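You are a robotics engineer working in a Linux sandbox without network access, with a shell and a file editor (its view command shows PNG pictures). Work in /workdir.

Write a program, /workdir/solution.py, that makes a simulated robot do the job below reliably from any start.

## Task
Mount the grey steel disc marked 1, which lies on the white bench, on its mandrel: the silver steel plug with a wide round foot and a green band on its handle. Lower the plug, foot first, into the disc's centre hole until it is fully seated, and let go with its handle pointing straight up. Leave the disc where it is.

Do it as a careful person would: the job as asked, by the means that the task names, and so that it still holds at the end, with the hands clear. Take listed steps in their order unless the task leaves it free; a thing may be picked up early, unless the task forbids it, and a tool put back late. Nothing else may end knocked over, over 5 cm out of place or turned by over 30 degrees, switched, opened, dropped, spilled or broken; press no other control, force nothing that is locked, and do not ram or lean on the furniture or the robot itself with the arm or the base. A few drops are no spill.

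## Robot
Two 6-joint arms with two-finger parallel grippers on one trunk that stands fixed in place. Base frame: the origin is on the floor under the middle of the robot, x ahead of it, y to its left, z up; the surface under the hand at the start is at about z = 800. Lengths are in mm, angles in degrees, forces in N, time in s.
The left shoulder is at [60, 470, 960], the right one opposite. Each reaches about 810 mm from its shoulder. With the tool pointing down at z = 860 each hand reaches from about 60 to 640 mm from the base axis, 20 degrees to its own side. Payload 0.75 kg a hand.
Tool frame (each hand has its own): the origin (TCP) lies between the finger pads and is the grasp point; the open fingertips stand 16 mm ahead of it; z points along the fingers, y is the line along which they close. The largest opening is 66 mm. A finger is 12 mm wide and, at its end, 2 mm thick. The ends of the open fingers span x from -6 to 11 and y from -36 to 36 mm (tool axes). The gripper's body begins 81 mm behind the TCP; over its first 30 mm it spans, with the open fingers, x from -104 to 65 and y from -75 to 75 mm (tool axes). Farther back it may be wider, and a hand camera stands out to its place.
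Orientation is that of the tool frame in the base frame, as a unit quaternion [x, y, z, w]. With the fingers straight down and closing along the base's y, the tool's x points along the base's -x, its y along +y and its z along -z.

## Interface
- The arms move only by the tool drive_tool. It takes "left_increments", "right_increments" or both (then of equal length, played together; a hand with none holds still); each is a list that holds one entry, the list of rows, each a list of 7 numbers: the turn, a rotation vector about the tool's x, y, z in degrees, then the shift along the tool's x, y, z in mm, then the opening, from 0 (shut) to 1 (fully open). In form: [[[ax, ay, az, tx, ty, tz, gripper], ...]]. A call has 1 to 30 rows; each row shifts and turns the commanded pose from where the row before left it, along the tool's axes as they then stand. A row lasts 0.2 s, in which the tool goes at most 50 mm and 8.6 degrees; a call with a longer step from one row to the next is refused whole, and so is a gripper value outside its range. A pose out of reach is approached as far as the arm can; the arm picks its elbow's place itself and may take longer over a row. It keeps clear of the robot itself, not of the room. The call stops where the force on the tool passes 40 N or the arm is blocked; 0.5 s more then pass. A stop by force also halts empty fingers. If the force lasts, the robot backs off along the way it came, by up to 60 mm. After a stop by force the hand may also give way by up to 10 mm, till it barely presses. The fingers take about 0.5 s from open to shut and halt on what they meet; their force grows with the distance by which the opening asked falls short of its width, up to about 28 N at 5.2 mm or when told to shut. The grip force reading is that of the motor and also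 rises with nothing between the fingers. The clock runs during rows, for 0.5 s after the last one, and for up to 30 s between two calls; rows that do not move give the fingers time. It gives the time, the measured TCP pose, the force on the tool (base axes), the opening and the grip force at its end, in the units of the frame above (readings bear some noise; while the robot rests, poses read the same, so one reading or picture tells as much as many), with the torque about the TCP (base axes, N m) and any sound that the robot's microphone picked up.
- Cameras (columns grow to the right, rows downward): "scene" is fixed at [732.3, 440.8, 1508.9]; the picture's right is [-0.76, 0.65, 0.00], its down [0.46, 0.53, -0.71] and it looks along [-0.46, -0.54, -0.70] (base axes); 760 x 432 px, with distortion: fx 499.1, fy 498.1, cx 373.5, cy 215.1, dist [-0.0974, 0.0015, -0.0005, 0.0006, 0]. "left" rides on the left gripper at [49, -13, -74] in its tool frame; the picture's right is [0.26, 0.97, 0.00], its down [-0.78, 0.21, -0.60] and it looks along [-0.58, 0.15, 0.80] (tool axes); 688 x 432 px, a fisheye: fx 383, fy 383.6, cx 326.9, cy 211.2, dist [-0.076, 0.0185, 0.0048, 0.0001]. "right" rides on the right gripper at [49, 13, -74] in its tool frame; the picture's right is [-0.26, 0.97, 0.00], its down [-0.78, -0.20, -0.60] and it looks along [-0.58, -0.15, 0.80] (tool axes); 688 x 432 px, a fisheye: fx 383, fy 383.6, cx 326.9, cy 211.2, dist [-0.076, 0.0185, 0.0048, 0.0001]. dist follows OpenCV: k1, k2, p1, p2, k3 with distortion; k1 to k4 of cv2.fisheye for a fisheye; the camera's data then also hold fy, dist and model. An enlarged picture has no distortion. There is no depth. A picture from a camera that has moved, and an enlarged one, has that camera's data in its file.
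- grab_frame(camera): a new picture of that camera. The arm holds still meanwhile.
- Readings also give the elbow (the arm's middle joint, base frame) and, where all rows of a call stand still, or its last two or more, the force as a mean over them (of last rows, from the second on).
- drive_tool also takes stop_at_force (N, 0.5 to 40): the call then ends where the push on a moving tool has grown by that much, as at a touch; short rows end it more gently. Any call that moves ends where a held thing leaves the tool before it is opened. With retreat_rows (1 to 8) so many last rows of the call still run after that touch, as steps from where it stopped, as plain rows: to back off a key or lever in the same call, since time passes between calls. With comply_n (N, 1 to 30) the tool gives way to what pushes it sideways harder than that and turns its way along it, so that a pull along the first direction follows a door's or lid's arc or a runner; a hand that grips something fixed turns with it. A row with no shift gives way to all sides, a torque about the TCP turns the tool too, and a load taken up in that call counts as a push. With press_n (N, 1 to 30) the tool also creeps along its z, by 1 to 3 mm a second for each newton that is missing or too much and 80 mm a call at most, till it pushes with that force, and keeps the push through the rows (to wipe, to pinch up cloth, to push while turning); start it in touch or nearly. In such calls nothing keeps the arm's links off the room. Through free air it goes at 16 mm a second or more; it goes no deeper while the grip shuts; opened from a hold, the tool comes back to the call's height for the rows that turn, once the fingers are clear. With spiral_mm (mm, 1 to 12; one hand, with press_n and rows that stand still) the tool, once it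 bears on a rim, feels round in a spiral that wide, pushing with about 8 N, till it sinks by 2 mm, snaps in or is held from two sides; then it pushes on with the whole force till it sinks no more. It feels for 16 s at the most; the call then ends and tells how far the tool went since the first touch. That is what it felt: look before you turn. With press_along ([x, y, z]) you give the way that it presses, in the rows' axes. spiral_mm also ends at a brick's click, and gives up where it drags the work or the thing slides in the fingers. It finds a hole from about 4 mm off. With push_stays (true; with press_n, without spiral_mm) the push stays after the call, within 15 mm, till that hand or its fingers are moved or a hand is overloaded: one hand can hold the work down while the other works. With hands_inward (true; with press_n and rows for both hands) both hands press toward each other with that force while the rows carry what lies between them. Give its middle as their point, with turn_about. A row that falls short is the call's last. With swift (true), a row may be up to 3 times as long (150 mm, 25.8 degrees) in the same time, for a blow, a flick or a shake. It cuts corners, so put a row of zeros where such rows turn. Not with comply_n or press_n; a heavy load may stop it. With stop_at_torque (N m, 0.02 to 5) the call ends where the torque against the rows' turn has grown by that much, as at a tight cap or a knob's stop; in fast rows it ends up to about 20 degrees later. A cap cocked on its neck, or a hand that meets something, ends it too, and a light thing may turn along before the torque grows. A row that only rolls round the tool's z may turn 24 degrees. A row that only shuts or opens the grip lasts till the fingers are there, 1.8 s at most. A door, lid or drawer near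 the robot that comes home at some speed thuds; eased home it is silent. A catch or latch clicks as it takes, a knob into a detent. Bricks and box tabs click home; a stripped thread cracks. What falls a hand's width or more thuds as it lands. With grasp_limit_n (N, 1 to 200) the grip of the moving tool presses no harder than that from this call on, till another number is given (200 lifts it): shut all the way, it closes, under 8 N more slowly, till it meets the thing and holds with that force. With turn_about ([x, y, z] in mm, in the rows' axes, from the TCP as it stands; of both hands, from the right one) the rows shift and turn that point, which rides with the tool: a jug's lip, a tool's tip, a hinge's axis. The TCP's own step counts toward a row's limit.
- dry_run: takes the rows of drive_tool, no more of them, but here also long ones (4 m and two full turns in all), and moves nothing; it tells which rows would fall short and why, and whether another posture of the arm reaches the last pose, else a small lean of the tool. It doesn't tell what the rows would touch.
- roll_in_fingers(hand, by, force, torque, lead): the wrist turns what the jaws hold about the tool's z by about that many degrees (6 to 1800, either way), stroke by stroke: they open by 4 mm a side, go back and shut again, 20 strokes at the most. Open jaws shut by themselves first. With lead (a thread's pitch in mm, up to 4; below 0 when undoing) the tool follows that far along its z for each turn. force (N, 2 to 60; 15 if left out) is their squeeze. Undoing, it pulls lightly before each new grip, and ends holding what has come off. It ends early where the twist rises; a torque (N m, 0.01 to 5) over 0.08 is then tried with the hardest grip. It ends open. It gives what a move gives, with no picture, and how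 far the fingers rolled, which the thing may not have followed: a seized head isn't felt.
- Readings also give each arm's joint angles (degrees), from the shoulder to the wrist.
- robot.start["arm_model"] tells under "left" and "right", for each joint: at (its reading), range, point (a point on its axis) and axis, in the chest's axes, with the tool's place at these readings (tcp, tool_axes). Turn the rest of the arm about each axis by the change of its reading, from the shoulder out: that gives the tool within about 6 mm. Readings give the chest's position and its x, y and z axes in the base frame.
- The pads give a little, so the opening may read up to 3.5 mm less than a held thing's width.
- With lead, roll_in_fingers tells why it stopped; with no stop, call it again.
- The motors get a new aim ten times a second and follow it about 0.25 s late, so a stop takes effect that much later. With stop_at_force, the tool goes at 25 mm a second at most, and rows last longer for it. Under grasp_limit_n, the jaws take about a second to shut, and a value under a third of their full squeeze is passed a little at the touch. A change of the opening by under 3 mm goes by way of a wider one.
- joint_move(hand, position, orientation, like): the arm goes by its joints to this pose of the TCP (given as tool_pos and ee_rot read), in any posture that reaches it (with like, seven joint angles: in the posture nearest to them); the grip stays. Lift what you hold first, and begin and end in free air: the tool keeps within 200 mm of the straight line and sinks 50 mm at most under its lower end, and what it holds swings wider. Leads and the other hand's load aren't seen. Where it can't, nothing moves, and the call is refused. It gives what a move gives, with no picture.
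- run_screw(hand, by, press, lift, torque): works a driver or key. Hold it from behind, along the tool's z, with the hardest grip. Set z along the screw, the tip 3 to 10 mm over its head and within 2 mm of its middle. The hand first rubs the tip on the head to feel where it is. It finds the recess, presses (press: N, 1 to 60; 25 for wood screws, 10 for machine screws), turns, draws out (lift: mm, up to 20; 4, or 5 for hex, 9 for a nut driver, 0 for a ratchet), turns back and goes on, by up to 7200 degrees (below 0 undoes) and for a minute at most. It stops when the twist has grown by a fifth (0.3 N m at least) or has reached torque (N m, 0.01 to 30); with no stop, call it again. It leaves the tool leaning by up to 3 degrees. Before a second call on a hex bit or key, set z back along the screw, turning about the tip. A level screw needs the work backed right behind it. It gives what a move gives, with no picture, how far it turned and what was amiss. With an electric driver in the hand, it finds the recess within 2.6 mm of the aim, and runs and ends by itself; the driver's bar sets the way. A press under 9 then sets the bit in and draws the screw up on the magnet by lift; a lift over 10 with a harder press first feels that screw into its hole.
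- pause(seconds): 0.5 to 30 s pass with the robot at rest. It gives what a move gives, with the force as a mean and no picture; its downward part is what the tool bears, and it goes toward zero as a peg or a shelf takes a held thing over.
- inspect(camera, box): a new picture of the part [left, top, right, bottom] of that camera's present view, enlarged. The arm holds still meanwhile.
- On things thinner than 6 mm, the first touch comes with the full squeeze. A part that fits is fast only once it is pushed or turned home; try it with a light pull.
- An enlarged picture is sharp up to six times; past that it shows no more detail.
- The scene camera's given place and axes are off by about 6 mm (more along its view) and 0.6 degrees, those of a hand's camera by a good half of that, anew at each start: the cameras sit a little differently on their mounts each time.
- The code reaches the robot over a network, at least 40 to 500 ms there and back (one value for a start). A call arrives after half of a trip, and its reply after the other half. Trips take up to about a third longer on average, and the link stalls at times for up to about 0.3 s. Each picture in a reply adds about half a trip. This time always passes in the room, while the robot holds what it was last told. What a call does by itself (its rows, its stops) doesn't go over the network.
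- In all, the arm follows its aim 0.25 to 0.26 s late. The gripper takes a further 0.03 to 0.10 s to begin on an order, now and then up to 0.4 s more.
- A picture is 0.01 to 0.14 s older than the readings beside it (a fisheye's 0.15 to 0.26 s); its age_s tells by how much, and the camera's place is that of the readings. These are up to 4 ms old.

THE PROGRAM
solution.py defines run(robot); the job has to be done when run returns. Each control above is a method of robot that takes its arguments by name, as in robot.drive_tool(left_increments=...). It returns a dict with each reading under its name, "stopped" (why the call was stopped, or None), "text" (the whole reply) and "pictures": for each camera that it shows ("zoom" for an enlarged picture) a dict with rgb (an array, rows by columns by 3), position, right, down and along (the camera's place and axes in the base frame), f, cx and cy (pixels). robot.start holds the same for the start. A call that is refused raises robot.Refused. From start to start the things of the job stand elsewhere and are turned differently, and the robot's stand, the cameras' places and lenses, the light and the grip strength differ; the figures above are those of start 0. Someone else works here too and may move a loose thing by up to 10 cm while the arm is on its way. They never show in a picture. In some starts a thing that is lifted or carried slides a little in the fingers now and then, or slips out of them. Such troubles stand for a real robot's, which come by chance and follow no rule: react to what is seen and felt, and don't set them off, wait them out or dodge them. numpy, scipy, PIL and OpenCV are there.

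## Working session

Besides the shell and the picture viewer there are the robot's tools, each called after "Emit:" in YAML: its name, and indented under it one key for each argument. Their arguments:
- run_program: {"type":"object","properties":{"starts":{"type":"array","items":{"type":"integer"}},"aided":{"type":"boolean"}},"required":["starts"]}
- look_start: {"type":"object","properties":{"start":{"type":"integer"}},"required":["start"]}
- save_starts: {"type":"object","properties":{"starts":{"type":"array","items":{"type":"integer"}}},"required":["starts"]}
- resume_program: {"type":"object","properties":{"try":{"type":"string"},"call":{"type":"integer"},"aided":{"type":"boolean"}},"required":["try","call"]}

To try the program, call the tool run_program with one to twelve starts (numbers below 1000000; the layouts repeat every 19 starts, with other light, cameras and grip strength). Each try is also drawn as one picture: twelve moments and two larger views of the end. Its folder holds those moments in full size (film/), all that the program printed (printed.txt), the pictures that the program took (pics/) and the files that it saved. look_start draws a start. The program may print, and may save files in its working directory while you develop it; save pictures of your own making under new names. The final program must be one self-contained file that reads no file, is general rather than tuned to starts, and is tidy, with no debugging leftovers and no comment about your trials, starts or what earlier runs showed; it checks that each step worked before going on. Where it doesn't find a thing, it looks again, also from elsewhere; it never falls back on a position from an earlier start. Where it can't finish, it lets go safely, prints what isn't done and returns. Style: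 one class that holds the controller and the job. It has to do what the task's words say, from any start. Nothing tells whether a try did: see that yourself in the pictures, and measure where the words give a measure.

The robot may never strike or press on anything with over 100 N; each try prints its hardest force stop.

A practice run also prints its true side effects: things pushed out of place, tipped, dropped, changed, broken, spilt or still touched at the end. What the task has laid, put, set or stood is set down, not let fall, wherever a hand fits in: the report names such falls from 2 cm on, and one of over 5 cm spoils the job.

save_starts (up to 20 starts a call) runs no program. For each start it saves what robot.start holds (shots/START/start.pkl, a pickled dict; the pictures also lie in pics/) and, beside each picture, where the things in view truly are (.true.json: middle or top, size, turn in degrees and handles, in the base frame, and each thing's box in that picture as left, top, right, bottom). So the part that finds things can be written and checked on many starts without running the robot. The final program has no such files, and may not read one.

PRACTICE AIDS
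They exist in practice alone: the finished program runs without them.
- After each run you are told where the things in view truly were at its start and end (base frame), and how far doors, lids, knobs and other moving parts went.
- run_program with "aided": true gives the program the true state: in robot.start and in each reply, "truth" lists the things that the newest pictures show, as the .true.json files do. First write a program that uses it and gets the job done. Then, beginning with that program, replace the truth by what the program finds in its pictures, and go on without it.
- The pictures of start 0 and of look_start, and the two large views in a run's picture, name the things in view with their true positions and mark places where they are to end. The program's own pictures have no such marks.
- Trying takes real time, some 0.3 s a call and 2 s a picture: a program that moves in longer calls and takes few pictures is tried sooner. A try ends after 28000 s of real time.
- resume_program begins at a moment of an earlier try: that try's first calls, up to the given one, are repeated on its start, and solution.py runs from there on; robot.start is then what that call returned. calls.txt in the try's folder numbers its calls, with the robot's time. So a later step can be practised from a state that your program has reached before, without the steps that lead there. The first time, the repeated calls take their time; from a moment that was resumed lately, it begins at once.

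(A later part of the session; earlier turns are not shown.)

Emit:
run_program:
  starts: [1,2,4,6,8,9,12,14,16,18]
  aided: true

```text
start 1: the program ran to its end; ended at 67 s after 44 calls; force stops 0; side effects: none; picture: runs/022_start1/film.png
truly, at the start (base frame, mm): bore plug middle [407.0, 35.0, 857.0], turned -157.0 degrees; bore of disc one top [452.0, 293.0, 800.0], turned -141.0 degrees; steel disc middle [452.0, 293.0, 809.0], turned -108.0 degrees
truly, at the end (base frame, mm): bore plug middle [452.0, 293.0, 857.0], turned -126.0 degrees; bore of disc one top [452.0, 293.0, 800.0], turned -141.0 degrees; steel disc middle [452.0, 293.0, 809.0], turned -108.0 degrees; lot card middle [380.0, -580.0, 800.0]; ink pad middle [500.0, -590.0, 808.0], turned 0.0 degrees; demagnetiser switch middle [610.0, -561.0, 839.0], turned to 8.0 degrees (shut 8.0, open -8.0); lot card middle [380.0, -740.0, 801.0]
truly, parts that move: demagnetiser switch turns from 8 (shut) to -8 (open) degrees: 8 at the start, 8 to 8 on the way, 8 at the end
SHIFT the disc [-71.9  69.5   0. ]
SHIFT plug [  0.4 100.    0. ]
PICK left 20.0
Trouble: the plug is not where it was.
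PICK left 32.8
SEAT
The foot is 0.7 mm above the bottom, 0.5 mm off centre, leaning 0.4 degrees.
Done: the plug is seated in the disc marked 1.

start 2: the program ran to its end; ended at 90 s after 62 calls; force stops 6, the hardest at 40 N; side effects: none; picture: runs/022_start2/film.png
truly, at the start (base frame, mm): bore plug middle [387.0, 9.0, 857.0], turned -124.0 degrees; bore of disc one top [558.0, 245.0, 800.0], turned -115.0 degrees; steel disc middle [558.0, 245.0, 809.0], turned -82.0 degrees
truly, at the end (base frame, mm): bore plug middle [454.0, 91.0, 857.0], turned -112.0 degrees; bore of disc one top [558.0, 245.0, 800.0], turned -115.0 degrees; lot card middle [330.0, -630.0, 800.0]; steel disc middle [558.0, 245.0, 809.0], turned -82.0 degrees; ink pad middle [450.0, -640.0, 808.0], turned 0.0 degrees; demagnetiser switch middle [560.0, -611.0, 839.0], turned to 8.0 degrees (shut 8.0, open -8.0)
truly, parts that move: demagnetiser switch turns from 8 (shut) to -8 (open) degrees: 8 at the start, 8 to 8 on the way, 8 at the end
   0. ]
PICK right 25
Trouble: the plug is not where it was.
PICK left 42.0
SEAT
Trouble: the disc is not under the plug.
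HANDOVER
   STOP drive_tool stopped in row 5 (left hand): the force on the tool passed its limit at 40 N (the readings [[-20.6, 9.1, -0.8], [-0.1, -0.4, 0.4]] bore=[592.0, 168.0, 876.0]/0 stee=[558.0, 245.0, 809.0]/0
Trouble: stopped in row 5 (left hand): the force on the tool passed its limit at 40 N (the readings are from after the stop); the commanded pose is now the measured one.
HANDOVER
   STOP drive_tool stopped in row 4 (left hand): the force on the tool passed its limit at 40 N (the readings [[-2.3, 2.1, -1.2], [0.6, 0.0, 0.2]] bore=[590.0, 170.0, 876.0]/0 stee=[558.0, 245.0, 809.0]/0
Trouble: stopped in row 4 (left hand): the force on the tool passed its limit at 40 N (the readings are from after the stop); the commanded pose is now the measured one.
HANDOVER
   STOP drive_tool stopped in row 4 (left hand): the force on the tool passed its limit at 40 N (the readings [[-4.5, 2.4, -0.2], [0.0, -0.4, -0.6]] bore=[587.0, 171.0, 876.0]/0 stee=[558.0, 245.0, 809.0]/0
Trouble: stopped in row 4 (left hand): the force on the tool passed its limit at 40 N (the readings are from after the stop); the commanded pose is now the measured one.
HANDOVER
   STOP drive_tool stopped in row 4 (left hand): the force on the tool passed its limit at 40 N (the readings [[-0.1, 1.1, -0.3], [-0.1, 0.7, 0.0]] bore=[584.0, 173.0, 876.0]/0 stee=[558.0, 245.0, 809.0]/0
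Trouble: stopped in row 4 (left hand): the force on the tool passed its limit at 40 N (the readings are from after the stop); the commanded pose is now the measured one.
HANDOVER
   STOP drive_tool stopped in row 4 (left hand): the force on the tool passed its limit at 40 N (the readings [[-3.0, 2.7, 0.1], [-0.6, -0.3, -0.2]] bore=[582.0, 174.0, 876.0]/0 stee=[558.0, 245.0, 809.0]/0
Trouble: stopped in row 4 (left hand): the force on the tool passed its limit at 40 N (the readings are from after the stop); the commanded pose is now the measured one.
HANDOVER
   STOP drive_tool stopped in row 4 (left hand): the force on the tool passed its limit at 40 N (the readings [[-18.1, 8.8, -0.9], [0.4, 0.0, -0.1]] bore=[565.0, 169.0, 876.0]/0 stee=[558.0, 245.0, 809.0]/0
Trouble: stopped in row 4 (left hand): the force on the tool passed its limit at 40 N (the readings are from after the stop); the commanded pose is now the measured one.
HANDOVER
Not done: the plug is not seated in the disc marked 1.

start 4: the program ran to its end; ended at 117 s after 66 calls; force stops 0; side effects: none; picture: runs/022_start4/film.png
truly, at the start (base frame, mm): bore plug middle [445.0, -142.0, 857.0], turned 140.0 degrees; bore of disc one top [521.0, 309.0, 800.0], turned -5.0 degrees; steel disc middle [521.0, 309.0, 809.0], turned 29.0 degrees
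truly, at the end (base frame, mm): bore plug middle [521.0, 309.0, 857.0], turned -164.0 degrees; bore of disc one top [521.0, 309.0, 800.0], turned -5.0 degrees; steel disc middle [521.0, 309.0, 809.0], turned 29.0 degrees; lot card middle [330.0, -630.0, 800.0]; ink pad middle [450.0, -640.0, 808.0], turned 0.0 degrees
truly, parts that move: demagnetiser switch turns from 8 (shut) to -8 (open) degrees: 8 at the start, 8 to 8 on the way, 8 at the end
SHIFT the disc [-97.1 -23.8   0. ]
SHIFT plug [-62.8  77.8   0. ]
PICK right 37.7
Trouble: the plug is not where it was.
PICK right 37.7
HANDOVER
PICK left 23.3
SEAT
The foot is 0.8 mm above the bottom, 0.6 mm off centre, leaning 0.1 degrees.
Done: the plug is seated in the disc marked 1.

start 6: the program ran to its end; ended at 98 s after 72 calls; force stops 0; side effects: none; picture: runs/022_start6/film.png
truly, at the start (base frame, mm): bore plug middle [581.0, 5.0, 857.0], turned -21.0 degrees; bore of disc one top [394.0, 197.0, 800.0], turned 103.0 degrees; steel disc middle [394.0, 197.0, 809.0], turned 136.0 degrees
truly, at the end (base frame, mm): bore plug middle [394.0, 197.0, 857.0], turned -20.0 degrees; bore of disc one top [394.0, 197.0, 800.0], turned 103.0 degrees; steel disc middle [394.0, 197.0, 809.0], turned 136.0 degrees; lot card middle [330.0, -630.0, 800.0]; ink pad middle [450.0, -640.0, 808.0], turned 0.0 degrees; demagnetiser switch middle [560.0, -611.0, 839.0], turned to 8.0 degrees (shut 8.0, open -8.0)
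truly, parts that move: demagnetiser switch turns from 8 (shut) to -8 (open) degrees: 8 at the start, 8 to 8 on the way, 8 at the end
SHIFT the disc [ 76.9 -64.    0. ]
SHIFT plug [99.8  6.9  0. ]
Trouble: the plug is out of reach.
PICK left 60
HANDOVER
PICK left 27.4
SEAT
The foot is 0.9 mm above the bottom, 0.9 mm off centre, leaning 0.4 degrees.
Done: the plug is seated in the disc marked 1.

start 8: the program ran to its end; ended at 119 s after 67 calls; force stops 0; side effects: none; picture: runs/022_start8/film.png
truly, at the start (base frame, mm): bore plug middle [411.0, -5.0, 857.0], turned -50.0 degrees; bore of disc one top [422.0, 164.0, 800.0], turned 41.0 degrees; steel disc middle [422.0, 164.0, 809.0], turned 74.0 degrees
truly, at the end (base frame, mm): bore plug middle [422.0, 164.0, 857.0], turned -32.0 degrees; bore of disc one top [422.0, 164.0, 800.0], turned 41.0 degrees; steel disc middle [422.0, 164.0, 809.0], turned 74.0 degrees; lot card middle [330.0, -630.0, 800.0]; ink pad middle [450.0, -640.0, 808.0], turned 0.0 degrees; demagnetiser switch middle [560.0, -611.0, 839.0], turned to 8.0 degrees (shut 8.0, open -8.0)
truly, parts that move: demagnetiser switch turns from 8 (shut) to -8 (open) degrees: 8 at the start, 8 to 8 on the way, 8 at the end
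SHIFT the disc [-12.4  99.2   0. ]
SHIFT plug [-25.8 -96.6   0. ]
PICK right 28.5
Trouble: the plug is not where it was.
PICK left 42.0
SEAT
Trouble: the arm does not lift the plug this far out.
HANDOVER
PICK left 20.0
SEAT
The foot is 0.9 mm above the bottom, 1.1 mm off centre, leaning 0.4 degrees.
Done: the plug is seated in the disc marked 1.

start 9: the program ran to its end; ended at 287 s after 176 calls; force stops 0; side effects: none; picture: runs/022_start9/film.png
truly, at the start (base frame, mm): bore plug middle [501.0, -97.0, 857.0], turned 123.0 degrees; bore of disc one top [529.0, 136.0, 800.0], turned 45.0 degrees; steel disc middle [529.0, 136.0, 809.0], turned 78.0 degrees
truly, at the end (base frame, mm): bore plug middle [529.0, 136.0, 857.0], turned 169.0 degrees; bore of disc one top [529.0, 136.0, 800.0], turned 45.0 degrees; lot card middle [380.0, -630.0, 800.0]; ink pad middle [500.0, -640.0, 808.0], turned 0.0 degrees; steel disc middle [529.0, 136.0, 809.0], turned 78.0 degrees; demagnetiser switch middle [610.0, -611.0, 839.0], turned to 8.0 degrees (shut 8.0, open -8.0)
truly, parts that move: demagnetiser switch turns from 8 (shut) to -8 (open) degrees: 8 at the start, 8 to 8 on the way, 8 at the end
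SHIFT the disc [67.8 73.5  0. ]
SHIFT plug [-89.   45.5   0. ]
PICK right 25
Trouble: the plug is not where it was.
PICK right 25
HANDOVER
PICK left 41.6
SEAT
   STOP drive_tool stopped in row 12 (left hand): the held thing left the tool; the commanded pose is now the [[-1.5, -0.1, -0.8], [-2.6, -1.4, -2.0]] bore=[566.0, 112.0, 832.0]/85 stee=[529.0, 136.0, 809.0]/0
Trouble: stopped in row 12 (left hand): the held thing left the tool; the commanded pose is now the measured one.
STANDUP (array([522.6, 151.5, 823.7]), array([ 0.8, -0.6,  0.1]))
PICK left 41.6
SEAT
HANDOVER
   STOP drive_tool stopped in row 11 (left hand): the held thing left the tool; the commanded pose is now the [[-9.7, 8.1, 2.3], [-0.3, -0.3, 0.3]] bore=[370.0, 274.0, 821.0]/99 stee=[529.0, 136.0, 809.0]/0
Trouble: stopped in row 11 (left hand): the held thing left the tool; the commanded pose is now the measured one.
STANDUP (array([419.3, 253.6, 824.7]), array([-0.8,  0.6, -0.2]))
   STOP drive_tool stopped in row 8 (left hand): the held thing left the tool; the commanded pose is now the  [[5.9, -3.9, 2.1], [-0.2, 0.2, -0.6]] bore=[434.0, 226.0, 857.0]/0 stee=[529.0, 136.0, 809.0]/0
Trouble: stopped in row 8 (left hand): the held thing left the tool; the commanded pose is now the measured one.
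PICK left 40.5
SEAT
Trouble: the plug has slid in the fingers.
PICK left 40.5
SEAT
The foot is 0.6 mm above the bottom, 0.5 mm off centre, leaning 0.2 degrees.
Done: the plug is seated in the disc marked 1.

start 12: the program ran to its end; ended at 121 s after 77 calls; force stops 0; side effects: none; picture: runs/022_start12/film.png
truly, at the start (base frame, mm): bore plug middle [360.0, -47.0, 857.0], turned 15.0 degrees; bore of disc one top [414.0, 180.0, 800.0], turned 45.0 degrees; steel disc middle [414.0, 180.0, 809.0], turned 78.0 degrees
truly, at the end (base frame, mm): bore plug middle [414.0, 180.0, 857.0], turned 42.0 degrees; bore of disc one top [414.0, 180.0, 800.0], turned 45.0 degrees; steel disc middle [414.0, 180.0, 809.0], turned 78.0 degrees; lot card middle [330.0, -680.0, 800.0]; ink pad middle [450.0, -690.0, 808.0], turned 0.0 degrees
truly, parts that move: demagnetiser switch turns from 8 (shut) to -8 (open) degrees: 8 at the start, 8 to 8 on the way, 8 at the end
SHIFT the disc [-96.7 -25.5   0. ]
SHIFT plug [ 64.7 -76.2   0. ]
PICK right 41.9
Trouble: the plug is not where it was.
PICK right 22.8
HANDOVER
Trouble: the plug has slid in the fingers.
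PICK right 33.7
HANDOVER
PICK left 26.6
SEAT
The foot is 1.0 mm above the bottom, 1.1 mm off centre, leaning 0.3 degrees.
Done: the plug is seated in the disc marked 1.

start 14: the program ran to its end; ended at 102 s after 68 calls; force stops 0; side effects: none; picture: runs/022_start14/film.png
truly, at the start (base frame, mm): bore plug middle [517.0, -186.0, 857.0], turned -102.0 degrees; bore of disc one top [442.0, 212.0, 800.0], turned 136.0 degrees; lot card middle [380.0, -790.0, 801.0]; lot card middle [380.0, -630.0, 800.0]; rubber stamp middle [480.0, -800.0, 837.0], turned -90.0 degrees; steel disc middle [442.0, 212.0, 809.0], turned 169.0 degrees; ink pad middle [500.0, -640.0, 808.0], turned 0.0 degrees; lot letter wheel middle [554.0, -1000.0, 926.0], turned to -60.0 degrees (shut -60.0, open 60.0); demagnetiser start key middle [609.0, -764.0, 840.0], slid to -0.0 (shut 0.0, open 4.0); press ram middle [582.0, -1000.0, 956.0], slid to 0.0 (shut 0.0, open 45.0); demagnetiser switch middle [610.0, -611.0, 839.0], turned to 8.0 degrees (shut 8.0, open -8.0)
truly, at the end (base frame, mm): bore plug middle [442.0, 212.0, 857.0], turned -59.0 degrees; bore of disc one top [442.0, 212.0, 800.0], turned 136.0 degrees; steel disc middle [442.0, 212.0, 809.0], turned 169.0 degrees; lot card middle [380.0, -630.0, 800.0]; ink pad middle [500.0, -640.0, 808.0], turned 0.0 degrees; demagnetiser switch middle [610.0, -611.0, 839.0], turned to 8.0 degrees (shut 8.0, open -8.0)
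truly, parts that move: lot letter wheel turns from -60 (shut) to 60 (open) degrees: -60 at the start, -60 to -60 on the way, -60 at the end; demagnetiser start key slides from 0 (shut) to 4 (open) mm: -0 at the start, -0 to -0 on the way, -0 at the end; press ram slides from 0 (shut) to 45 (open) mm: 0 at the start, 0 to 0 on the way, 0 at the end; demagnetiser switch turns from 8 (shut) to -8 (open) degrees: 8 at the start, 8 to 8 on the way, 8 at the end
SHIFT the disc [-55.3 -83.4   0. ]
SHIFT plug [-24.8 -96.9   0. ]
PICK right 25.0
Trouble: the plug is not where it was.
PICK right 25.0
HANDOVER
PICK left 25.6
SEAT
The foot is 0.6 mm above the bottom, 0.3 mm off centre, leaning 0.2 degrees.
Done: the plug is seated in the disc marked 1.

start 16: the program ran to its end; ended at 98 s after 63 calls; force stops 0; side effects: none; picture: runs/022_start16/film.png
truly, at the start (base frame, mm): bore plug middle [530.0, -115.0, 857.0], turned -106.0 degrees; bore of disc one top [523.0, 125.0, 800.0], turned -53.0 degrees; steel disc middle [523.0, 125.0, 809.0], turned -19.0 degrees
truly, at the end (base frame, mm): bore plug middle [523.0, 125.0, 857.0], turned -68.0 degrees; bore of disc one top [523.0, 125.0, 800.0], turned -53.0 degrees; lot card middle [330.0, -630.0, 800.0]; ink pad middle [450.0, -640.0, 808.0], turned 0.0 degrees; demagnetiser switch middle [559.0, -611.0, 839.0], turned to 8.0 degrees (shut 8.0, open -8.0); steel disc middle [523.0, 125.0, 809.0], turned -19.0 degrees
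truly, parts that move: demagnetiser switch turns from 8 (shut) to -8 (open) degrees: 8 at the start, 8 to 8 on the way, 8 at the end
SHIFT the disc [-99.  -14.2   0. ]
SHIFT plug [-17.6 -98.4   0. ]
PICK right 20.0
Trouble: the plug is not where it was.
PICK right 42.0
HANDOVER
PICK left 42.0
SEAT
The foot is 0.7 mm above the bottom, 0.6 mm off centre, leaning 0.3 degrees.
Done: the plug is seated in the disc marked 1.

start 18: the program ran to its end; ended at 117 s after 83 calls; force stops 0; side effects: none; picture: runs/022_start18/film.png
truly, at the start (base frame, mm): bore plug middle [543.0, -42.0, 857.0], turned 165.0 degrees; bore of disc one top [460.0, 173.0, 800.0], turned 44.0 degrees; steel disc middle [460.0, 173.0, 809.0], turned 77.0 degrees
truly, at the end (base frame, mm): bore plug middle [460.0, 173.0, 857.0], turned -159.0 degrees; bore of disc one top [460.0, 173.0, 800.0], turned 44.0 degrees; lot card middle [280.0, -580.0, 800.0]; demagnetiser switch middle [509.0, -561.0, 839.0], turned to 8.0 degrees (shut 8.0, open -8.0); ink pad middle [400.0, -590.0, 808.0], turned 0.0 degrees; steel disc middle [460.0, 173.0, 809.0], turned 77.0 degrees; lot card middle [280.0, -740.0, 801.0]; rubber stamp middle [380.0, -750.0, 837.0], turned -90.0 degrees
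truly, parts that move: demagnetiser switch turns from 8 (shut) to -8 (open) degrees: 8 at the start, 8 to 8 on the way, 8 at the end; demagnetiser start key slides from 0 (shut) to 4 (open) mm: -0 at the start, -0 to -0 on the way, -0 at the end
SHIFT the disc [-69.8 -71.6   0. ]
SHIFT plug [ 63.8 -77.    0. ]
PICK right 35
Trouble: the plug is not where it was.
PICK right 35
HANDOVER
PICK left 26.5
SEAT
Trouble: the plug has slid in the fingers.
PICK left 27.5
SEAT
The foot is 0.5 mm above the bottom, 0.5 mm off centre, leaning 0.4 degrees.
Done: the plug is seated in the disc marked 1.
```

```bash
cd /workdir; awk '/^SEAT/{f=1} f' runs/022_start2/dbg.txt | sed -n 1,50p | cut -c1-260
```

```text
SEAT
 c20 t=32.0 mv l [390.1   5.6 892.6] d=31 err [ 0.7 -1.1  5.3] [-0.4 -0.6 -0.4] lead [-0.1 -3.9 -1.3  0.4 -0.2 -0.3] q3,5=96,16 F[0.9, -1.9, -18.2] w23.0 
 c21 t=33.4 mv l [390.1   5.6 892.6] d=5 err [-0.5 -0.9  1.7] [-0.3  0.1 -0.3] lead [ 0.  -1.  -0.7 -0.6 -0.4  0.6] q3,5=96,16 F[-0.9, 1.4, -0.7] w23.0 
   plug v07_c22.jpg (array([393.1,   8.6, 832.3]), array([-0.1,  0.3]), '158/0.95') bore=[388.0, 9.0, 890.0]/0 stee=[558.0, 245.0, 809.0]/0 cpu 0.2 
      hold [42.5  5.3 45.2] [-38.2  -0.1]
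 c23 t=38.0 mv l [501.5  85.2 893. ] d=138 err [-0.3 -0.7  0.9] [ 0.1 -0.3 -0.4] lead [-0.1 -1.  -1.3 -0.3 -0.3  0.3] q3,5=92,18 F[-15.1, 11.3, -4.5] w23.0 
   plug v08_c24.jpg (array([503.8,  89.8, 832. ]), array([-0.3, -0.1]), '154/0.93') bore=[499.0, 90.0, 889.0]/0 stee=[558.0, 245.0, 809.0]/0 cpu 0.2 
      hold [42.6  5.5 44.9] [-38.1  -0.1]
 c25 t=42.5 mv l [613.5 166.2 892.9] d=139 err [1.  0.7 0.3] [ 0.2 -0.1  0.1] lead [ 0.  -1.2 -1.1  0.1 -0.5  0.1] q3,5=77,25 F[-8.9, 3.7, -2.0] w23.0 
   plug v09_c26.jpg (array([615.6, 172.3, 831.6]), array([-0.1, -0.2]), '144/0.86') bore=[611.0, 172.0, 888.0]/0 stee=[558.0, 245.0, 809.0]/0 cpu 0.2 
      hold [42.4  5.1 44.8] [-38.1  -0.1]
   plug v10_c27.jpg (array([615.6, 172.3, 831.5]), array([-0.1, -0.1]), '124/0.87') bore=[611.0, 172.0, 888.0]/0 stee=[558.0, 245.0, 809.0]/0 cpu 0.1 
      hold [42.4  5.1 44.9] [-38.1  -0. ]
   disc v10_c27.jpg [] [(34, 0.27), (25, 0.24), (41, 0.32), (25, 0.23), (35, 0.27), (31, 0.26), (31, 0.28), (24, 0.21), (23, 0.23), (30, 0.26), (22, 0.24), (21, 0.23), (21, 0.23), (19, 0.2), (17, 0.17)]
   disc v11_c28.jpg [] [(26, 0.15), (26, 0.15), (31, 0.17), (25, 0.14), (32, 0.18), (17, 0.14), (18, 0.15), (25, 0.16), (20, 0.16), (27, 0.18), (33, 1.0)]
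Trouble: the disc is not under the plug.
   disc v12_c29.jpg [(array([ 857.5, -240.3,  811.6]), array([0.3, 0.2]), '260/0.93'), (array([543.9, 242.7, 789.3]), array([ 0.8, -0.2]), '195/0.74')] 
   mark 0.96
HANDOVER
   disc v13_c31.jpg [(array([543.6, 242.4, 788.4]), array([ 0.9, -0.1]), '196/0.75')] 
   PLACE ('left', array([615.6, 172.3, 831.5])) [455.  95. 800.] [545, 689]
   STOP drive_tool stopped in row 5 (left hand): the force on the tool passed its limit at 40 N (the readings [[-20.6, 9.1, -0.8], [-0.1, -0.4, 0.4]] bore=[592.0, 168.0, 876.0]/0 stee=[558.0, 245.0, 809.0]/0
Trouble: stopped in row 5 (left hand): the force on the tool passed its limit at 40 N (the readings are from after the stop); the commanded pose is now the measured one.
HANDOVER
   disc v14_c33.jpg [(array([543.9, 242.6, 789.3]), array([0.8, 0. ]), '189/0.72')] 
   PLACE ('left', array([595.6, 168.3, 819.2])) [455.  95. 800.] [545, 689]
   STOP drive_tool stopped in row 4 (left hand): the force on the tool passed its limit at 40 N (the readings [[-2.3, 2.1, -1.2], [0.6, 0.0, 0.2]] bore=[590.0, 170.0, 876.0]/0 stee=[558.0, 245.0, 809.0]/0
Trouble: stopped in row 4 (left hand): the force on the tool passed its limit at 40 N (the readings are from after the stop); the commanded pose is now the measured one.
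HANDOVER
   disc v15_c36.jpg [(array([551.5, 250.1, 806.9]), array([0.4, 0.9]), '180/0.71')] 
   PLACE ('left', array([593.8, 170.3, 819.2])) [455.  95. 800.] [545, 689]
   STOP drive_tool stopped in row 4 (left hand): the force on the tool passed its limit at 40 N (the readings [[-4.5, 2.4, -0.2], [0.0, -0.4, -0.6]] bore=[587.0, 171.0, 876.0]/0 stee=[558.0, 245.0, 809.0]/0
Trouble: stopped in row 4 (left hand): the force on the tool passed its limit at 40 N (the readings are from after the stop); the commanded pose is now the measured one.
HANDOVER
   disc v16_c39.jpg [(array([551.4, 250.2, 806.5]), array([0.5, 0.8]), '183/0.72')] 
   PLACE ('left', array([590.7, 171. , 819.3])) [455.  95. 800.] [545, 689]
   STOP drive_tool stopped in row 4 (left hand): the force on the tool passed its limit at 40 N (the readings [[-0.1, 1.1, -0.3], [-0.1, 0.7, 0.0]] bore=[584.0, 173.0, 876.0]/0 stee=[558.0, 245.0, 809.0]/0
Trouble: stopped in row 4 (left hand): the force on the tool passed its limit at 40 N (the readings are from after the stop); the commanded pose is now the measured one.
HANDOVER
   disc v17_c42.jpg [(array([544.8, 243.2, 791.6]), array([ 0.4, -0.1]), '180/0.68')] 
   PLACE ('left', array([587.7, 172.6, 819.4])) [455.  95. 800.] [545, 689]
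   STOP drive_tool stopped in row 4 (left hand): the force on the tool passed its limit at 40 N (the readings [[-3.0, 2.7, 0.1], [-0.6, -0.3, -0.2]] bore=[582.0, 174.0, 876.0]/0 stee=[558.0, 245.0, 809.0]/0
Trouble: stopped in row 4 (left hand): the force on the tool passed its limit at 40 N (the readings are from after the stop); the commanded pose is now the measured one.
HANDOVER
   disc v18_c45.jpg [(array([551.4, 250.2, 806.4]), array([0.5, 0.8]), '188/0.74')] 
   PLACE ('left', array([584.8, 174.8, 819.2])) [455.  95. 800.] [545, 689]
 c47 t=63.3 mv l [583.7 169.6 892.7] d=12 err [-2.2 -0.6 -7.1] [ 0.3  0.7 -0.2] lead [-0.  -4.9 -0.2 -0.8 -0.7  0.8] q3,5=86,21 F[24.0, -14.9, -17.3] w23.0 
 c48 t=64.6 mv l [583.7 169.6 892.7] d=7 err [-1.4 -0.6 -6.1] [0.2 0.6 0.1] lead [-0.  -5.2 -0.7 -0.4 -0.6  0.5] q3,5=86,21 F[18.3, -9.5, -19.8] w23.0 
 c49 t=65.9 mv l [583.7 169.6 892.7] d=6 err [-1.6 -0.4 -5.5] [0.2 0.6 0.1] lead [-0.1 -5.4 -0.7 -0.5 -0.6  0.5] q3,5=86,21 F[10.6, -6.7, -21.0] w23.0 
   plug v19_c50.jpg (array([584. , 174.5, 825.8]), array([-0.6,  0.3]), '145/0.87') bore=[579.0, 175.0, 883.0]/1 stee=[558.0, 245.0, 809.0]/0 cpu 0.2 
```

```bash
cd /workdir; awk '/^SEAT/{f=1} f' runs/022_start9/dbg.txt | grep -v "^   plug\|^   disc" | cut -c1-200 | head -120
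```

```text
SEAT
 c44 t=70.5 mv l [388.8  45.1 894.1] d=31 err [0.  0.7 1.7] [-0.3  0.2  0.3] lead [ 0.  -3.9 -1.1 -1.  -0.5  0.8] q3,5=106,10 F[0.9, -1.4, -19.8] w23.4 
      hold [42.1 -0.6 46.5] [-38.2  -0. ]
 c46 t=74.1 mv l [461.   94.5 893.7] d=87 err [ 1.5 -0.9  7.5] [-0.6 -0.7 -0.7] lead [-0.2 -0.4 -0.9 -2.  -0.3  2.1] q3,5=103,11 F[-14.2, 11.5, 0.1] w23.4 
      hold [59.  -1.4 57.4] [-39.1   0.5]
 c48 t=76.1 mv l [461.7  93.3 913.3] d=12 err [0.4 0.6 1.8] [ 0.  -0.2 -0.3] lead [ 0.2 -3.9 -1.  -0.1 -0.4  0.1] q3,5=103,13 F[2.6, -1.8, -18.3] w23.4 
      hold [58.4 -1.4 58. ] [-38.6   0.5]
   STOP drive_tool stopped in row 12 (left hand): the held thing left the tool; the commanded pose is now the [[-1.5, -0.1, -0.8], [-2.6, -1.4, -2.0]] bore=[566.0, 112.0, 832.0]/85 stee=[529.0, 136.0,
Trouble: stopped in row 12 (left hand): the held thing left the tool; the commanded pose is now the measured one.
 c52 t=83.3 mv l [539.5 140.4 980. ] d=61 err [-0.1 -1.1 -2.6] [-0.   0.2  0.2] lead [ 0.1 -2.8 -0.8  0.2  0.2 -0.6] q3,5=89,26 F[0.4, -0.5, -9.7] w0.0 
 c53 grip left 1.0 65.5 0.1 [539.6 139.  979.8] twist [ 0.5  1.  -0.4] 1.6
STANDUP (array([522.6, 151.5, 823.7]), array([ 0.8, -0.6,  0.1]))
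 c56 t=88.6 mv l [509.4 160.6 960. ] d=42 err [ 1.1  0.1 -4.9] [0.2 0.3 0.1] lead [ 0.2 -0.3 -0.7 -0.   0.2  0.2] q3,5=86,44 F[-8.9, 7.5, -1.3] w65.5 
 c58 t=92.2 mv l [557.1 109.1 896.1] d=91 err [ 0.4  0.4 -3.6] [0.3 0.4 0.2] lead [ 0.2 -0.5 -0.3  0.  -0.4 -0. ] q3,5=69,44 F[-18.9, 15.4, -0.4] w65.5 
 c60 t=94.2 mv l [568.8  99.9 869.7] d=27 err [-2.   1.6 -1.1] [0.4 0.7 0.2] lead [ 0.2 -0.3 -0.6 -0.1 -0.9  0.1] q3,5=66,43 F[-17.0, 13.9, 2.3] w65.5 
 c62 t=96.0 mv l [570.9  98.1 864.6] d=7 err [-1.4  1.4 -1.6] [ 0.3  0.3 -0.2] lead [-0.  -0.2 -0.9 -0.1 -0.3  0. ] q3,5=65,43 F[-18.9, 14.7, 1.5] w65.5 
 c64 t=98.6 mv l [582.5  90.8 838.1] d=29 err [ 0.4 -0.6  3. ] [ 0.  -0.1  0. ] lead [-0.3 -0.1 -0.4  0.2 -0.5 -0.2] q3,5=60,42 F[-19.5, 14.4, 5.5] w65.6 T
 c65 grip left 0.0 23.0 10.6 [585.7  91.2 840.9] twist [ 0.5  1.  -0.4] 1.6
 c66 t=105.6 mv l [573.9  99.4 863.6] d=27 err [ 1.1 -0.2 -0.3] [ 0.  -0.4 -0.2] lead [-0.  -2.9 -0.   0.3  0.4 -0.1] q3,5=64,42 F[25.0, -17.8, -5.2] w21.4 T
 c67 t=107.7 mv l [556.9 111.  881.3] d=28 err [ 1.8 -1.1  4.2] [-0.4 -0.6  0.2] lead [ 0.1 -2.5  0.2  0.4  0.1 -0.2] q3,5=71,41 F[23.3, -15.6, -1.8] w21.2 T
 c68 t=109.8 mv l [536.2 125.  892.4] d=28 err [ 1.6 -0.4  5.6] [-0.6 -0.7 -0.2] lead [ 0.3 -2.1 -0.1 -0.1  0.3  0.1] q3,5=79,39 F[19.4, -13.0, 0.9] w21.2 T
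 c69 t=111.8 mv l [513.6 140.4 895.8] d=29 err [ 1.5 -0.3  4.2] [-0.5 -0.7  0.1] lead [ 0.2 -2.1 -0.2  0.1  0.4 -0.1] q3,5=88,35 F[18.9, -12.9, -1.4] w21.2 T
 c70 t=114.2 mv l [491.  155.7 891.2] d=30 err [ 3.6 -1.7  8.7] [-1.  -1.3 -0.2] lead [ 0.2 -1.7  0.1  0.2  0.7 -0.2] q3,5=95,31 F[16.7, -11.6, 1.1] w21.0 T
 c71 grip left 1.0 66.1 0.1 [491.5 155.4 896.9] twist [ 0.5  1.  -0.4] 1.6
 c72 t=118.5 mv l [491.5 155.4 980. ] d=83 err [ 0.9 -0.9 -1.9] [-0.  -0.1 -0.1] lead [ 0.1 -2.7 -0.7  0.1  0.4 -0.2] q3,5=88,45 F[0.5, 1.0, -9.5] w66.1 
PICK left 41.56921367187699 (62.0,) (array([493.5, 172.6, 818.6]), array([-0., -0.,  1.]))
 c75 t=121.7 mv l [376.1 252.6 980. ] d=152 err [-0.2  0.8  1.5] [-0.1 -0.4 -0.6] lead [-0.3 -1.5 -0.2  1.2 -0.  -1.4] q3,5=132,19 F[12.6, -9.7, 1.8] w66.1 
 c77 t=124.4 mv l [436.1 195.  945.1] d=91 err [-1.   1.  -0.1] [-0.2  0.1 -0.4] lead [ 0.1  0.1 -1.1  0.4 -0.1 -0.5] q3,5=120,14 F[-10.9, 8.7, 1.0] w66.1 
 c79 t=127.9 mv l [481.8 161.4 881.3] d=86 err [ 1.4 -0.  -0.9] [-0.1  0.3 -0.5] lead [ 0.1 -0.3 -0.5 -1.7 -0.5  1.4] q3,5=110,7 F[-12.0, 8.9, 3.6] w66.1 
 c81 grip left 0.0 23.7 26.1 [484.2 161.  881.3] twist [ 0.5  1.  -0.4] 1.6
SEAT
 c82 t=132.0 mv l [484.5 160.9 893.3] d=12 err [ 0.  -1.  -0.4] [ 0.4  0.1 -0.2] lead [-0.2 -4.1 -0.5  1.1 -0.9 -1. ] q3,5=109,10 F[1.0, -1.6, -19.0] w23.7 
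      hold [42.9 -0.8 45.2] [-37.9   0.1]
 c84 t=135.1 mv l [535.  142.6 893.3] d=53 err [-0.3  2.8 -0.7] [ 0.3 -0.1 -0.1] lead [-0.2 -1.  -1.3  1.  -0.2 -0.8] q3,5=96,15 F[-17.2, 10.3, -4.7] w23.7 
      hold [42.9 -1.1 45.5] [-38.    0.2]
      hold [42.9 -1.  45.4] [-38.1   0.2]
      REL [ 9.3 14.4 30.2] [ 0.1 -0.3]
 c87 t=138.6 mv l [524.3 131.9 885.4] d=18 err [1.  0.1 0.8] [-0.1 -0.2 -1.6] lead [ 0.2 -1.1 -0.3  0.1 -0.5  0.2] q3,5=97,13 F[0.8, 0.4, 0.0] w23.7 
 c88 t=139.9 mv l [524.3 131.9 885.4] d=1 err [-0.3 -0.5  0.2] [-0.3  0.1 -1.6] lead [-0.  -2.7 -0.3 -0.4 -0.4  0.4] q3,5=97,13 F[7.4, -7.0, -10.0] w23.7 
      hold [42.8 -0.9 45.1] [-38.   0.]
      REL [-1.5 -0.1 23.2] [-0.1  0.2]
 c90 t=143.0 mv l [524.7 131.9 872.2] d=13 err [ 1.4 -1.   8.4] [-0.4 -0.9 -0.4] lead [ 0.  -0.3 -0.3 -0.6 -0.5  0.7] q3,5=97,12 F[-6.0, 1.9, 6.2] w23.5 T
      hold [44.  -0.3 44.6] [-39.3  -0.3]
      REL [ 0.3  0.3 18.5] [ 0.2 -1. ]
 c92 t=146.2 mv l [523.9 135.4 876.2] d=7 err [ 1.  -1.5  5.5] [-0.6 -0.2  0.3] lead [-0.2 -3.9 -0.1 -1.6 -0.7  1.5] q3,5=98,10 F[15.6, -14.7, -13.8] w23.5 T
 c93 t=148.5 mv l [525.  132.5 870.7] d=11 err [ 2.  -1.9 10.6] [-0.6 -1.4 -0.3] lead [ 0.2 -0.2 -1.1 -0.9 -0.   1.1] q3,5=98,9 F[-19.2, 12.1, 6.1] w23.5 T
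      hold [46.6  0.  41.6] [-42.3  -0.8]
      REL [ 0.   1.6 18.8] [ 1.9 -3.4]
 c95 t=151.2 mv l [524.9 134.3 888.5] d=9 err [2.3 0.  3.3] [ 0.1 -0.2  1.8] lead [-0.1 -4.3  0.2  1.3 -1.2 -1.1] q3,5=101,4 F[18.7, -14.8, -14.2] w23.4 T
      hold [48.1 -0.2 40.1] [-44.   -0.5]
      REL [ 0.6  2.6 28.9] [ 2.2 -1.4]
 c97 t=153.4 mv l [523.9 133.5 885.6] d=7 err [ 0.4 -0.8  1.2] [ 0.1 -0.2 -0.5] lead [ 0.1 -1.1 -0.1 -3.2 -0.8  3.3] q3,5=103,-1 F[1.8, 0.2, 1.3] w23.4 
 c98 t=154.8 mv l [523.9 133.5 885.6] d=1 err [-0.  -0.6  0.8] [-0.2 -0.2 -0.4] lead [-0.1 -2.7 -0.3 -1.1 -0.4  1.1] q3,5=103,-1 F[7.7, -7.0, -9.0] w23.4 
      hold [48.1 -0.5 40.1] [-44.   -0.4]
      REL [ 1.9  1.6 23.7] [-0.2  0.1]
 c100 t=156.9 mv l [521.9 131.4 885.6] d=3 err [ 0.1  0.4 -0.4] [-0.   0.1 -0.1] lead [ 0.2 -2.8 -0.3 -3.5 -0.5  3.6] q3,5=103,-1 F[8.6, -4.9, -10.0] w23.4 
      hold [48.2 -0.2 39.8] [-44.   -0.5]
      REL [-0.9  0.  22.8] [-0.1 -0.2]
 c102 t=160.3 mv l [522.7 132.2 872.4] d=13 err [ 1.1 -1.   7.8] [-0.7 -0.5  0.2] lead [-0.2 -0.4 -0.2  3.1 -0.7 -3.2] q3,5=104,-3 F[-5.5, 1.9, 8.1] w23.4 T
      hold [49.4 -0.3 38.4] [-45.6  -0.3]
      REL [-0.6  1.3 18.2] [ 1.6 -0.7]
 c104 t=163.7 mv l [517.9 134.2 875.8] d=8 err [ 1.5 -1.   6.2] [-0.3 -0.6 -0.1] lead [ 0.2 -3.8 -0.   0.6 -0.7 -0.6] q3,5=105,-4 F[18.4, -12.4, -13.4] w23.4 T
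 c105 t=166.1 mv l [521.3 132.6 871. ] d=11 err [ 2.9 -1.4  8.7] [-1.  -1.   0.3] lead [ 0.  -0.5 -0.9  0.5 -0.1 -0.5] q3,5=104,-5 F[-12.1, 8.2, 0.7] w23.4 T
      hold [51.9 -0.8 35.2] [-48.3  -0.1]
      REL [-2.2  1.7 16.7] [ 4.6 -2.3]
 c107 t=169.0 mv l [519.2 133.8 888.7] d=11 err [-0.3 -0.3  3.2] [-0.3 -0.4 -0.8] lead [ 0.2 -4.  -0.5  1.3 -0.3 -1.2] q3,5=109,-14 F[17.3, -11.5, -16.2] w23.4 T
      hold [51.9 -0.9 34.5] [-48.4  -0. ]
      REL [-1.6  1.1 28.9] [-0.2  0.2]
HANDOVER
   PLACE ('left', array([519.6, 131.7, 828.9])) [400. 255. 800.] [402, 801]
 c110 t=173.4 mv l [459.3 194.9 893.3] d=86 err [0.4 1.4 1.6] [ 0.1 -0.2 -0. ] lead [ 0.1 -3.4 -0.3  0.9 -0.8 -0.6] q3,5=128,-21 F[13.4, -12.1, -16.6] w23.4 
      hold [51.9 -0.5 34.8] [-48.4   0. ]
   STOP drive_tool stopped in row 11 (left hand): the held thing left the tool; the commanded pose is now the [[-9.7, 8.1, 2.3], [-0.3, -0.3, 0.3]] bore=[370.0, 274.0, 821.0]/99 stee=[529.0, 136.0, 80
Trouble: stopped in row 11 (left hand): the held thing left the tool; the commanded pose is now the measured one.
 c114 t=180.1 mv l [405.2 250.5 980. ] d=74 err [ 0.5 -0.1  0.5] [ 0.1 -0.1  0.1] lead [ 0.2 -1.8 -0.8  0.7 -0.1 -0.7] q3,5=140,-10 F[1.3, 0.2, -12.5] w0.0 
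 c115 grip left 1.0 66.1 0.1 [405.7 248.8 982.1] twist [ 0.3  1.1 -0.1] 0.9
STANDUP (array([419.3, 253.6, 824.7]), array([-0.8,  0.6, -0.2]))
 c118 t=187.1 mv l [254.5 361.2 960. ] d=190 err [-0.2 -0.6  0.4] [ 0.   0.1 -0.3] lead [-0.2 -0.  -0.6 -0.1 -0.  -0.1] q3,5=133,70 F[-11.6, 4.4, -5.7] w66.1 
 c120 t=191.6 mv l [344.  292.2 881. ] d=138 err [-0.9  1.  -1.3] [0.2 0.1 0. ] lead [ 0.2 -0.1 -0.8  0.  -0.   0.2] q3,5=120,54 F[-10.2, 8.2, 0.5] w66.1 
 c122 t=193.7 mv l [340.4 290.5 853.9] d=26 err [ 0.7 -0.5  0.4] [0.2 0.1 0.3] lead [ 0.1 -0.3  0.5  0.1 -0.5 -0.2] q3,5=122,49 F[1.7, -0.5, 7.1] w66.1 
 c124 t=195.6 mv l [340.1 290.  847.9] d=6 err [-1.2 -0.1  0.5] [-0.   0.2 -0.1] lead [-0.  -0.1  0.3 -0.1 -0.3 -0. ] q3,5=123,47 F[2.8, -2.6, 8.0] w66.1 
 c126 t=198.3 mv l [339.8 289.9 818. ] d=31 err [-1.3  0.3 -0.7] [-0.   0.3 -0.1] lead [ 0.  -0.2  0.2 -0.4 -0.2  0.6] q3,5=124,42 F[2.9, -1.6, 6.6] w66.1 T
 c127 grip left 0.0 23.4 8.4 [340.7 293.9 816.6] twist [ 0.3  1.1 -0.1] 0.9
 c128 t=205.7 mv l [348.4 287.9 847.3] d=32 err [-2.1  1.2 -6.4] [ 0.6  0.7 -0.4] lead [-0.2 -2.4 -0.8  0.3  0.3 -0. ] q3,5=121,47 F[-0.2, -0.3, -14.0] w20.8 T
 c129 t=208.0 mv l [364.3 276.5 873.1] d=39 err [-1.3  1.  -5.7] [0.5 0.6 0.2] lead [ 0.2 -2.3 -0.8  0.1  0.3  0.1] q3,5=115,54 F[0.6, 1.6, -13.7] w20.8 T
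 c130 t=210.3 mv l [386.6 261.  890.7] d=37 err [ 0.5  0.  -1.8] [0.1 0.  0. ] lead [ 0.2 -0.5 -0.7  0.1  0.3 -0.1] q3,5=107,59 F[-11.7, 9.7, -4.0] w20.8 T
   STOP drive_tool stopped in row 8 (left hand): the held thing left the tool; the commanded pose is now the  [[5.9, -3.9, 2.1], [-0.2, 0.2, -0.6]] bore=[434.0, 226.0, 857.0]/0 stee=[529.0, 136.0, 809
Trouble: stopped in row 8 (left hand): the held thing left the tool; the commanded pose is now the measured one.
 c133 t=216.2 mv l [412.3 242.4 980. ] d=82 err [-0.7  0.2 -3.1] [0.4 0.2 0.1] lead [-0.1 -2.1 -1.   0.2  0.2 -0.6] q3,5=90,77 F[-0.6, 1.2, -9.7] w0.1 
 c134 grip left 1.0 65.9 0.1 [412.  242.2 978.3] twist [ 0.3  1.1 -0.1] 0.9
PICK left 40.49344840619167 (62.0,) (array([438.6, 235.6, 798. ]), array([-0.,  0.,  1.]))
 c137 t=221.9 mv l [318.7 309.3 980. ] d=115 err [0.6 0.1 0.4] [ 0.2  0.  -0.7] lead [-0.1 -1.5  0.3  0.2 -0.5 -0.1] q3,5=144,25 F[10.8, -9.0, 2.7] w65.9 
 c139 t=224.9 mv l [382.4 255.5 926.6] d=99 err [ 0.8 -0.4  1.7] [-0.2 -0.1 -0.2] lead [ 0.  -0.  -0.8  1.8 -0.4 -1.8] q3,5=136,9 F[-10.7, 8.0, 1.3] w65.9 
 c141 t=228.3 mv l [427.6 224.1 862. ] d=85 err [-2.  -2.4 -0.7] [-0.1 -0.  -0.7] lead [-0.3 -0.2 -0.9 -0.9  0.1  0.6] q3,5=129,-3 F[-11.5, 6.5, 6.2] w65.9 
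 c143 grip left 0.0 23.6 26.3 [426.9 222.6 861.6] twist [ 0.2  1.3 -0. ] 0.9
SEAT
 c144 t=233.4 mv l [426.9 222.6 892.6] d=31 err [ 0.  -1.1  3.6] [-0.2 -0.1 -0.1] lead [-0.2 -3.  -0.9 -1.2 -0.8  1.2] q3,5=127,4 F[1.6, -2.6, -20.0] w23.5 
      hold [65.9 -0.4 67.4] [-38.    0.1]
 c146 t=235.9 mv l [425.9 222.4 882.1] d=14 err [ 4.2 -0.8 12.2] [-1.  -1.1  0.6] lead [ 0.1  0.4  0.6 -0.1 -0.9 -0.1] q3,5=128,0 F[0.1, -0.5, 12.8] w23.5 T
 c147 grip left 1.0 65.6 0.1 [429.9 221.2 894.5] twist [ 0.2  1.3 -0. ] 0.9
 c148 t=241.2 mv l [429.9 221.2 980. ] d=86 err [ 0.7 -0.5 -0.1] [ 0.1  0.2 -0.2] lead [ 0.1 -2.1 -0.5 -1.  -0.4  1.2] q3,5=121,18 F[1.5, -2.2, -11.0] w65.6 
Trouble: the plug has slid in the fingers.
PICK left 40.49344840619167 (62.0,) (array([427.9, 222.3, 800.1]), array([-0.,  0.,  1.]))
 c149 t=243.5 mv l [309. 303. 980.] d=147 err [ 0.2 -0.4  1. ] [-0.1 -0.1  0.2] lead [-0.3 -1.3  0.3  0.4 -0.1 -0.5] q3,5=146,23 F[12.6, -7.0, -0.2] w65.6 
 c151 t=246.5 mv l [378.1 254.2 926.6] d=100 err [-0.7  1.7  0.4] [ 0.2 -0.1 -0.6] lead [ 0.   0.2 -0.8  0.  -0.4  0.2] q3,5=137,9 F[-10.8, 8.3, 1.6] w65.6 
 c153 t=250.0 mv l [424.7 222.1 862. ] d=87 err [-0.5  0.5 -0.8] [-0.1  0.2 -0.3] lead [-0.1  0.  -0.8 -3.1 -0.3  2.9] q3,5=129,-3 F[-11.3, 6.4, 4.4] w65.6 
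 c155 grip left 0.0 23.8 25.9 [425.8 221.8 861.3] twist [ 0.2  1.4 -0.1] 1.0
SEAT
 c156 t=255.0 mv l [425.8 221.8 892.3] d=31 err [-0.8  0.1 -0.2] [ 0.2 -0.1 -0.2] lead [-0.2 -3.2 -1.1  0.9 -0.3 -0.9] q3,5=128,4 F[1.0, -1.2, -20.5] w23.8 
      hold [39.3 -0.9 46.6] [-37.4   0. ]
 c158 t=259.3 mv l [521.3 131.8 892. ] d=132 err [ 0.4  2.  -1.1] [-0.2  0.2  0.5] lead [ 0.1 -1.  -1.4 -0.5 -0.2  0.5] q3,5=97,15 F[-17.2, 11.8, -5.4] w23.8 
      hold [39.5 -0.6 47. ] [-37.4   0. ]
      hold [39.3 -0.6 47. ] [-37.4   0. ]
      REL [-2.  -0.9 30.4] [-0.   0.7]
 c161 t=262.1 mv l [522.8 134.6 884.3] d=8 err [ 0.4 -0.7  1.5] [ 0.1 -0.3 -0.6] lead [-0.2 -0.9 -1.2  0.1 -0.6 -0.1] q3,5=97,14 F[-14.4, 9.4, -3.7] w23.8 
 c162 t=263.4 mv l [522.8 134.6 884.3] d=2 err [-1.7  0.2 -2.1] [-0.   0.4 -0. ] lead [-0.2 -1.  -0.2  0.3 -0.6 -0.3] q3,5=97,14 F[0.7, 0.5, -1.3] w23.8 
 c163 t=264.7 mv l [522.8 134.6 884.3] d=3 err [-0.2 -0.2 -0.3] [ 0.   0.  -0.1] lead [-0.2 -2.6 -1.3  0.9 -0.5 -1.2] q3,5=97,14 F[-7.7, 5.3, -13.1] w23.8 
      hold [39.3 -0.6 46.8] [-37.4   0.1]
      REL [-1.5  0.7 22.2] [0.1 0.1]
 c165 t=267.8 mv l [523.1 134.3 871.1] d=12 err [-0.4 -0.1 -0.4] [-0.1  0.2 -0.3] lead [-0.2 -1.  -0.  -0.3 -0.7  0.1] q3,5=97,13 F[2.8, -3.9, 0.8] w23.8 T
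```

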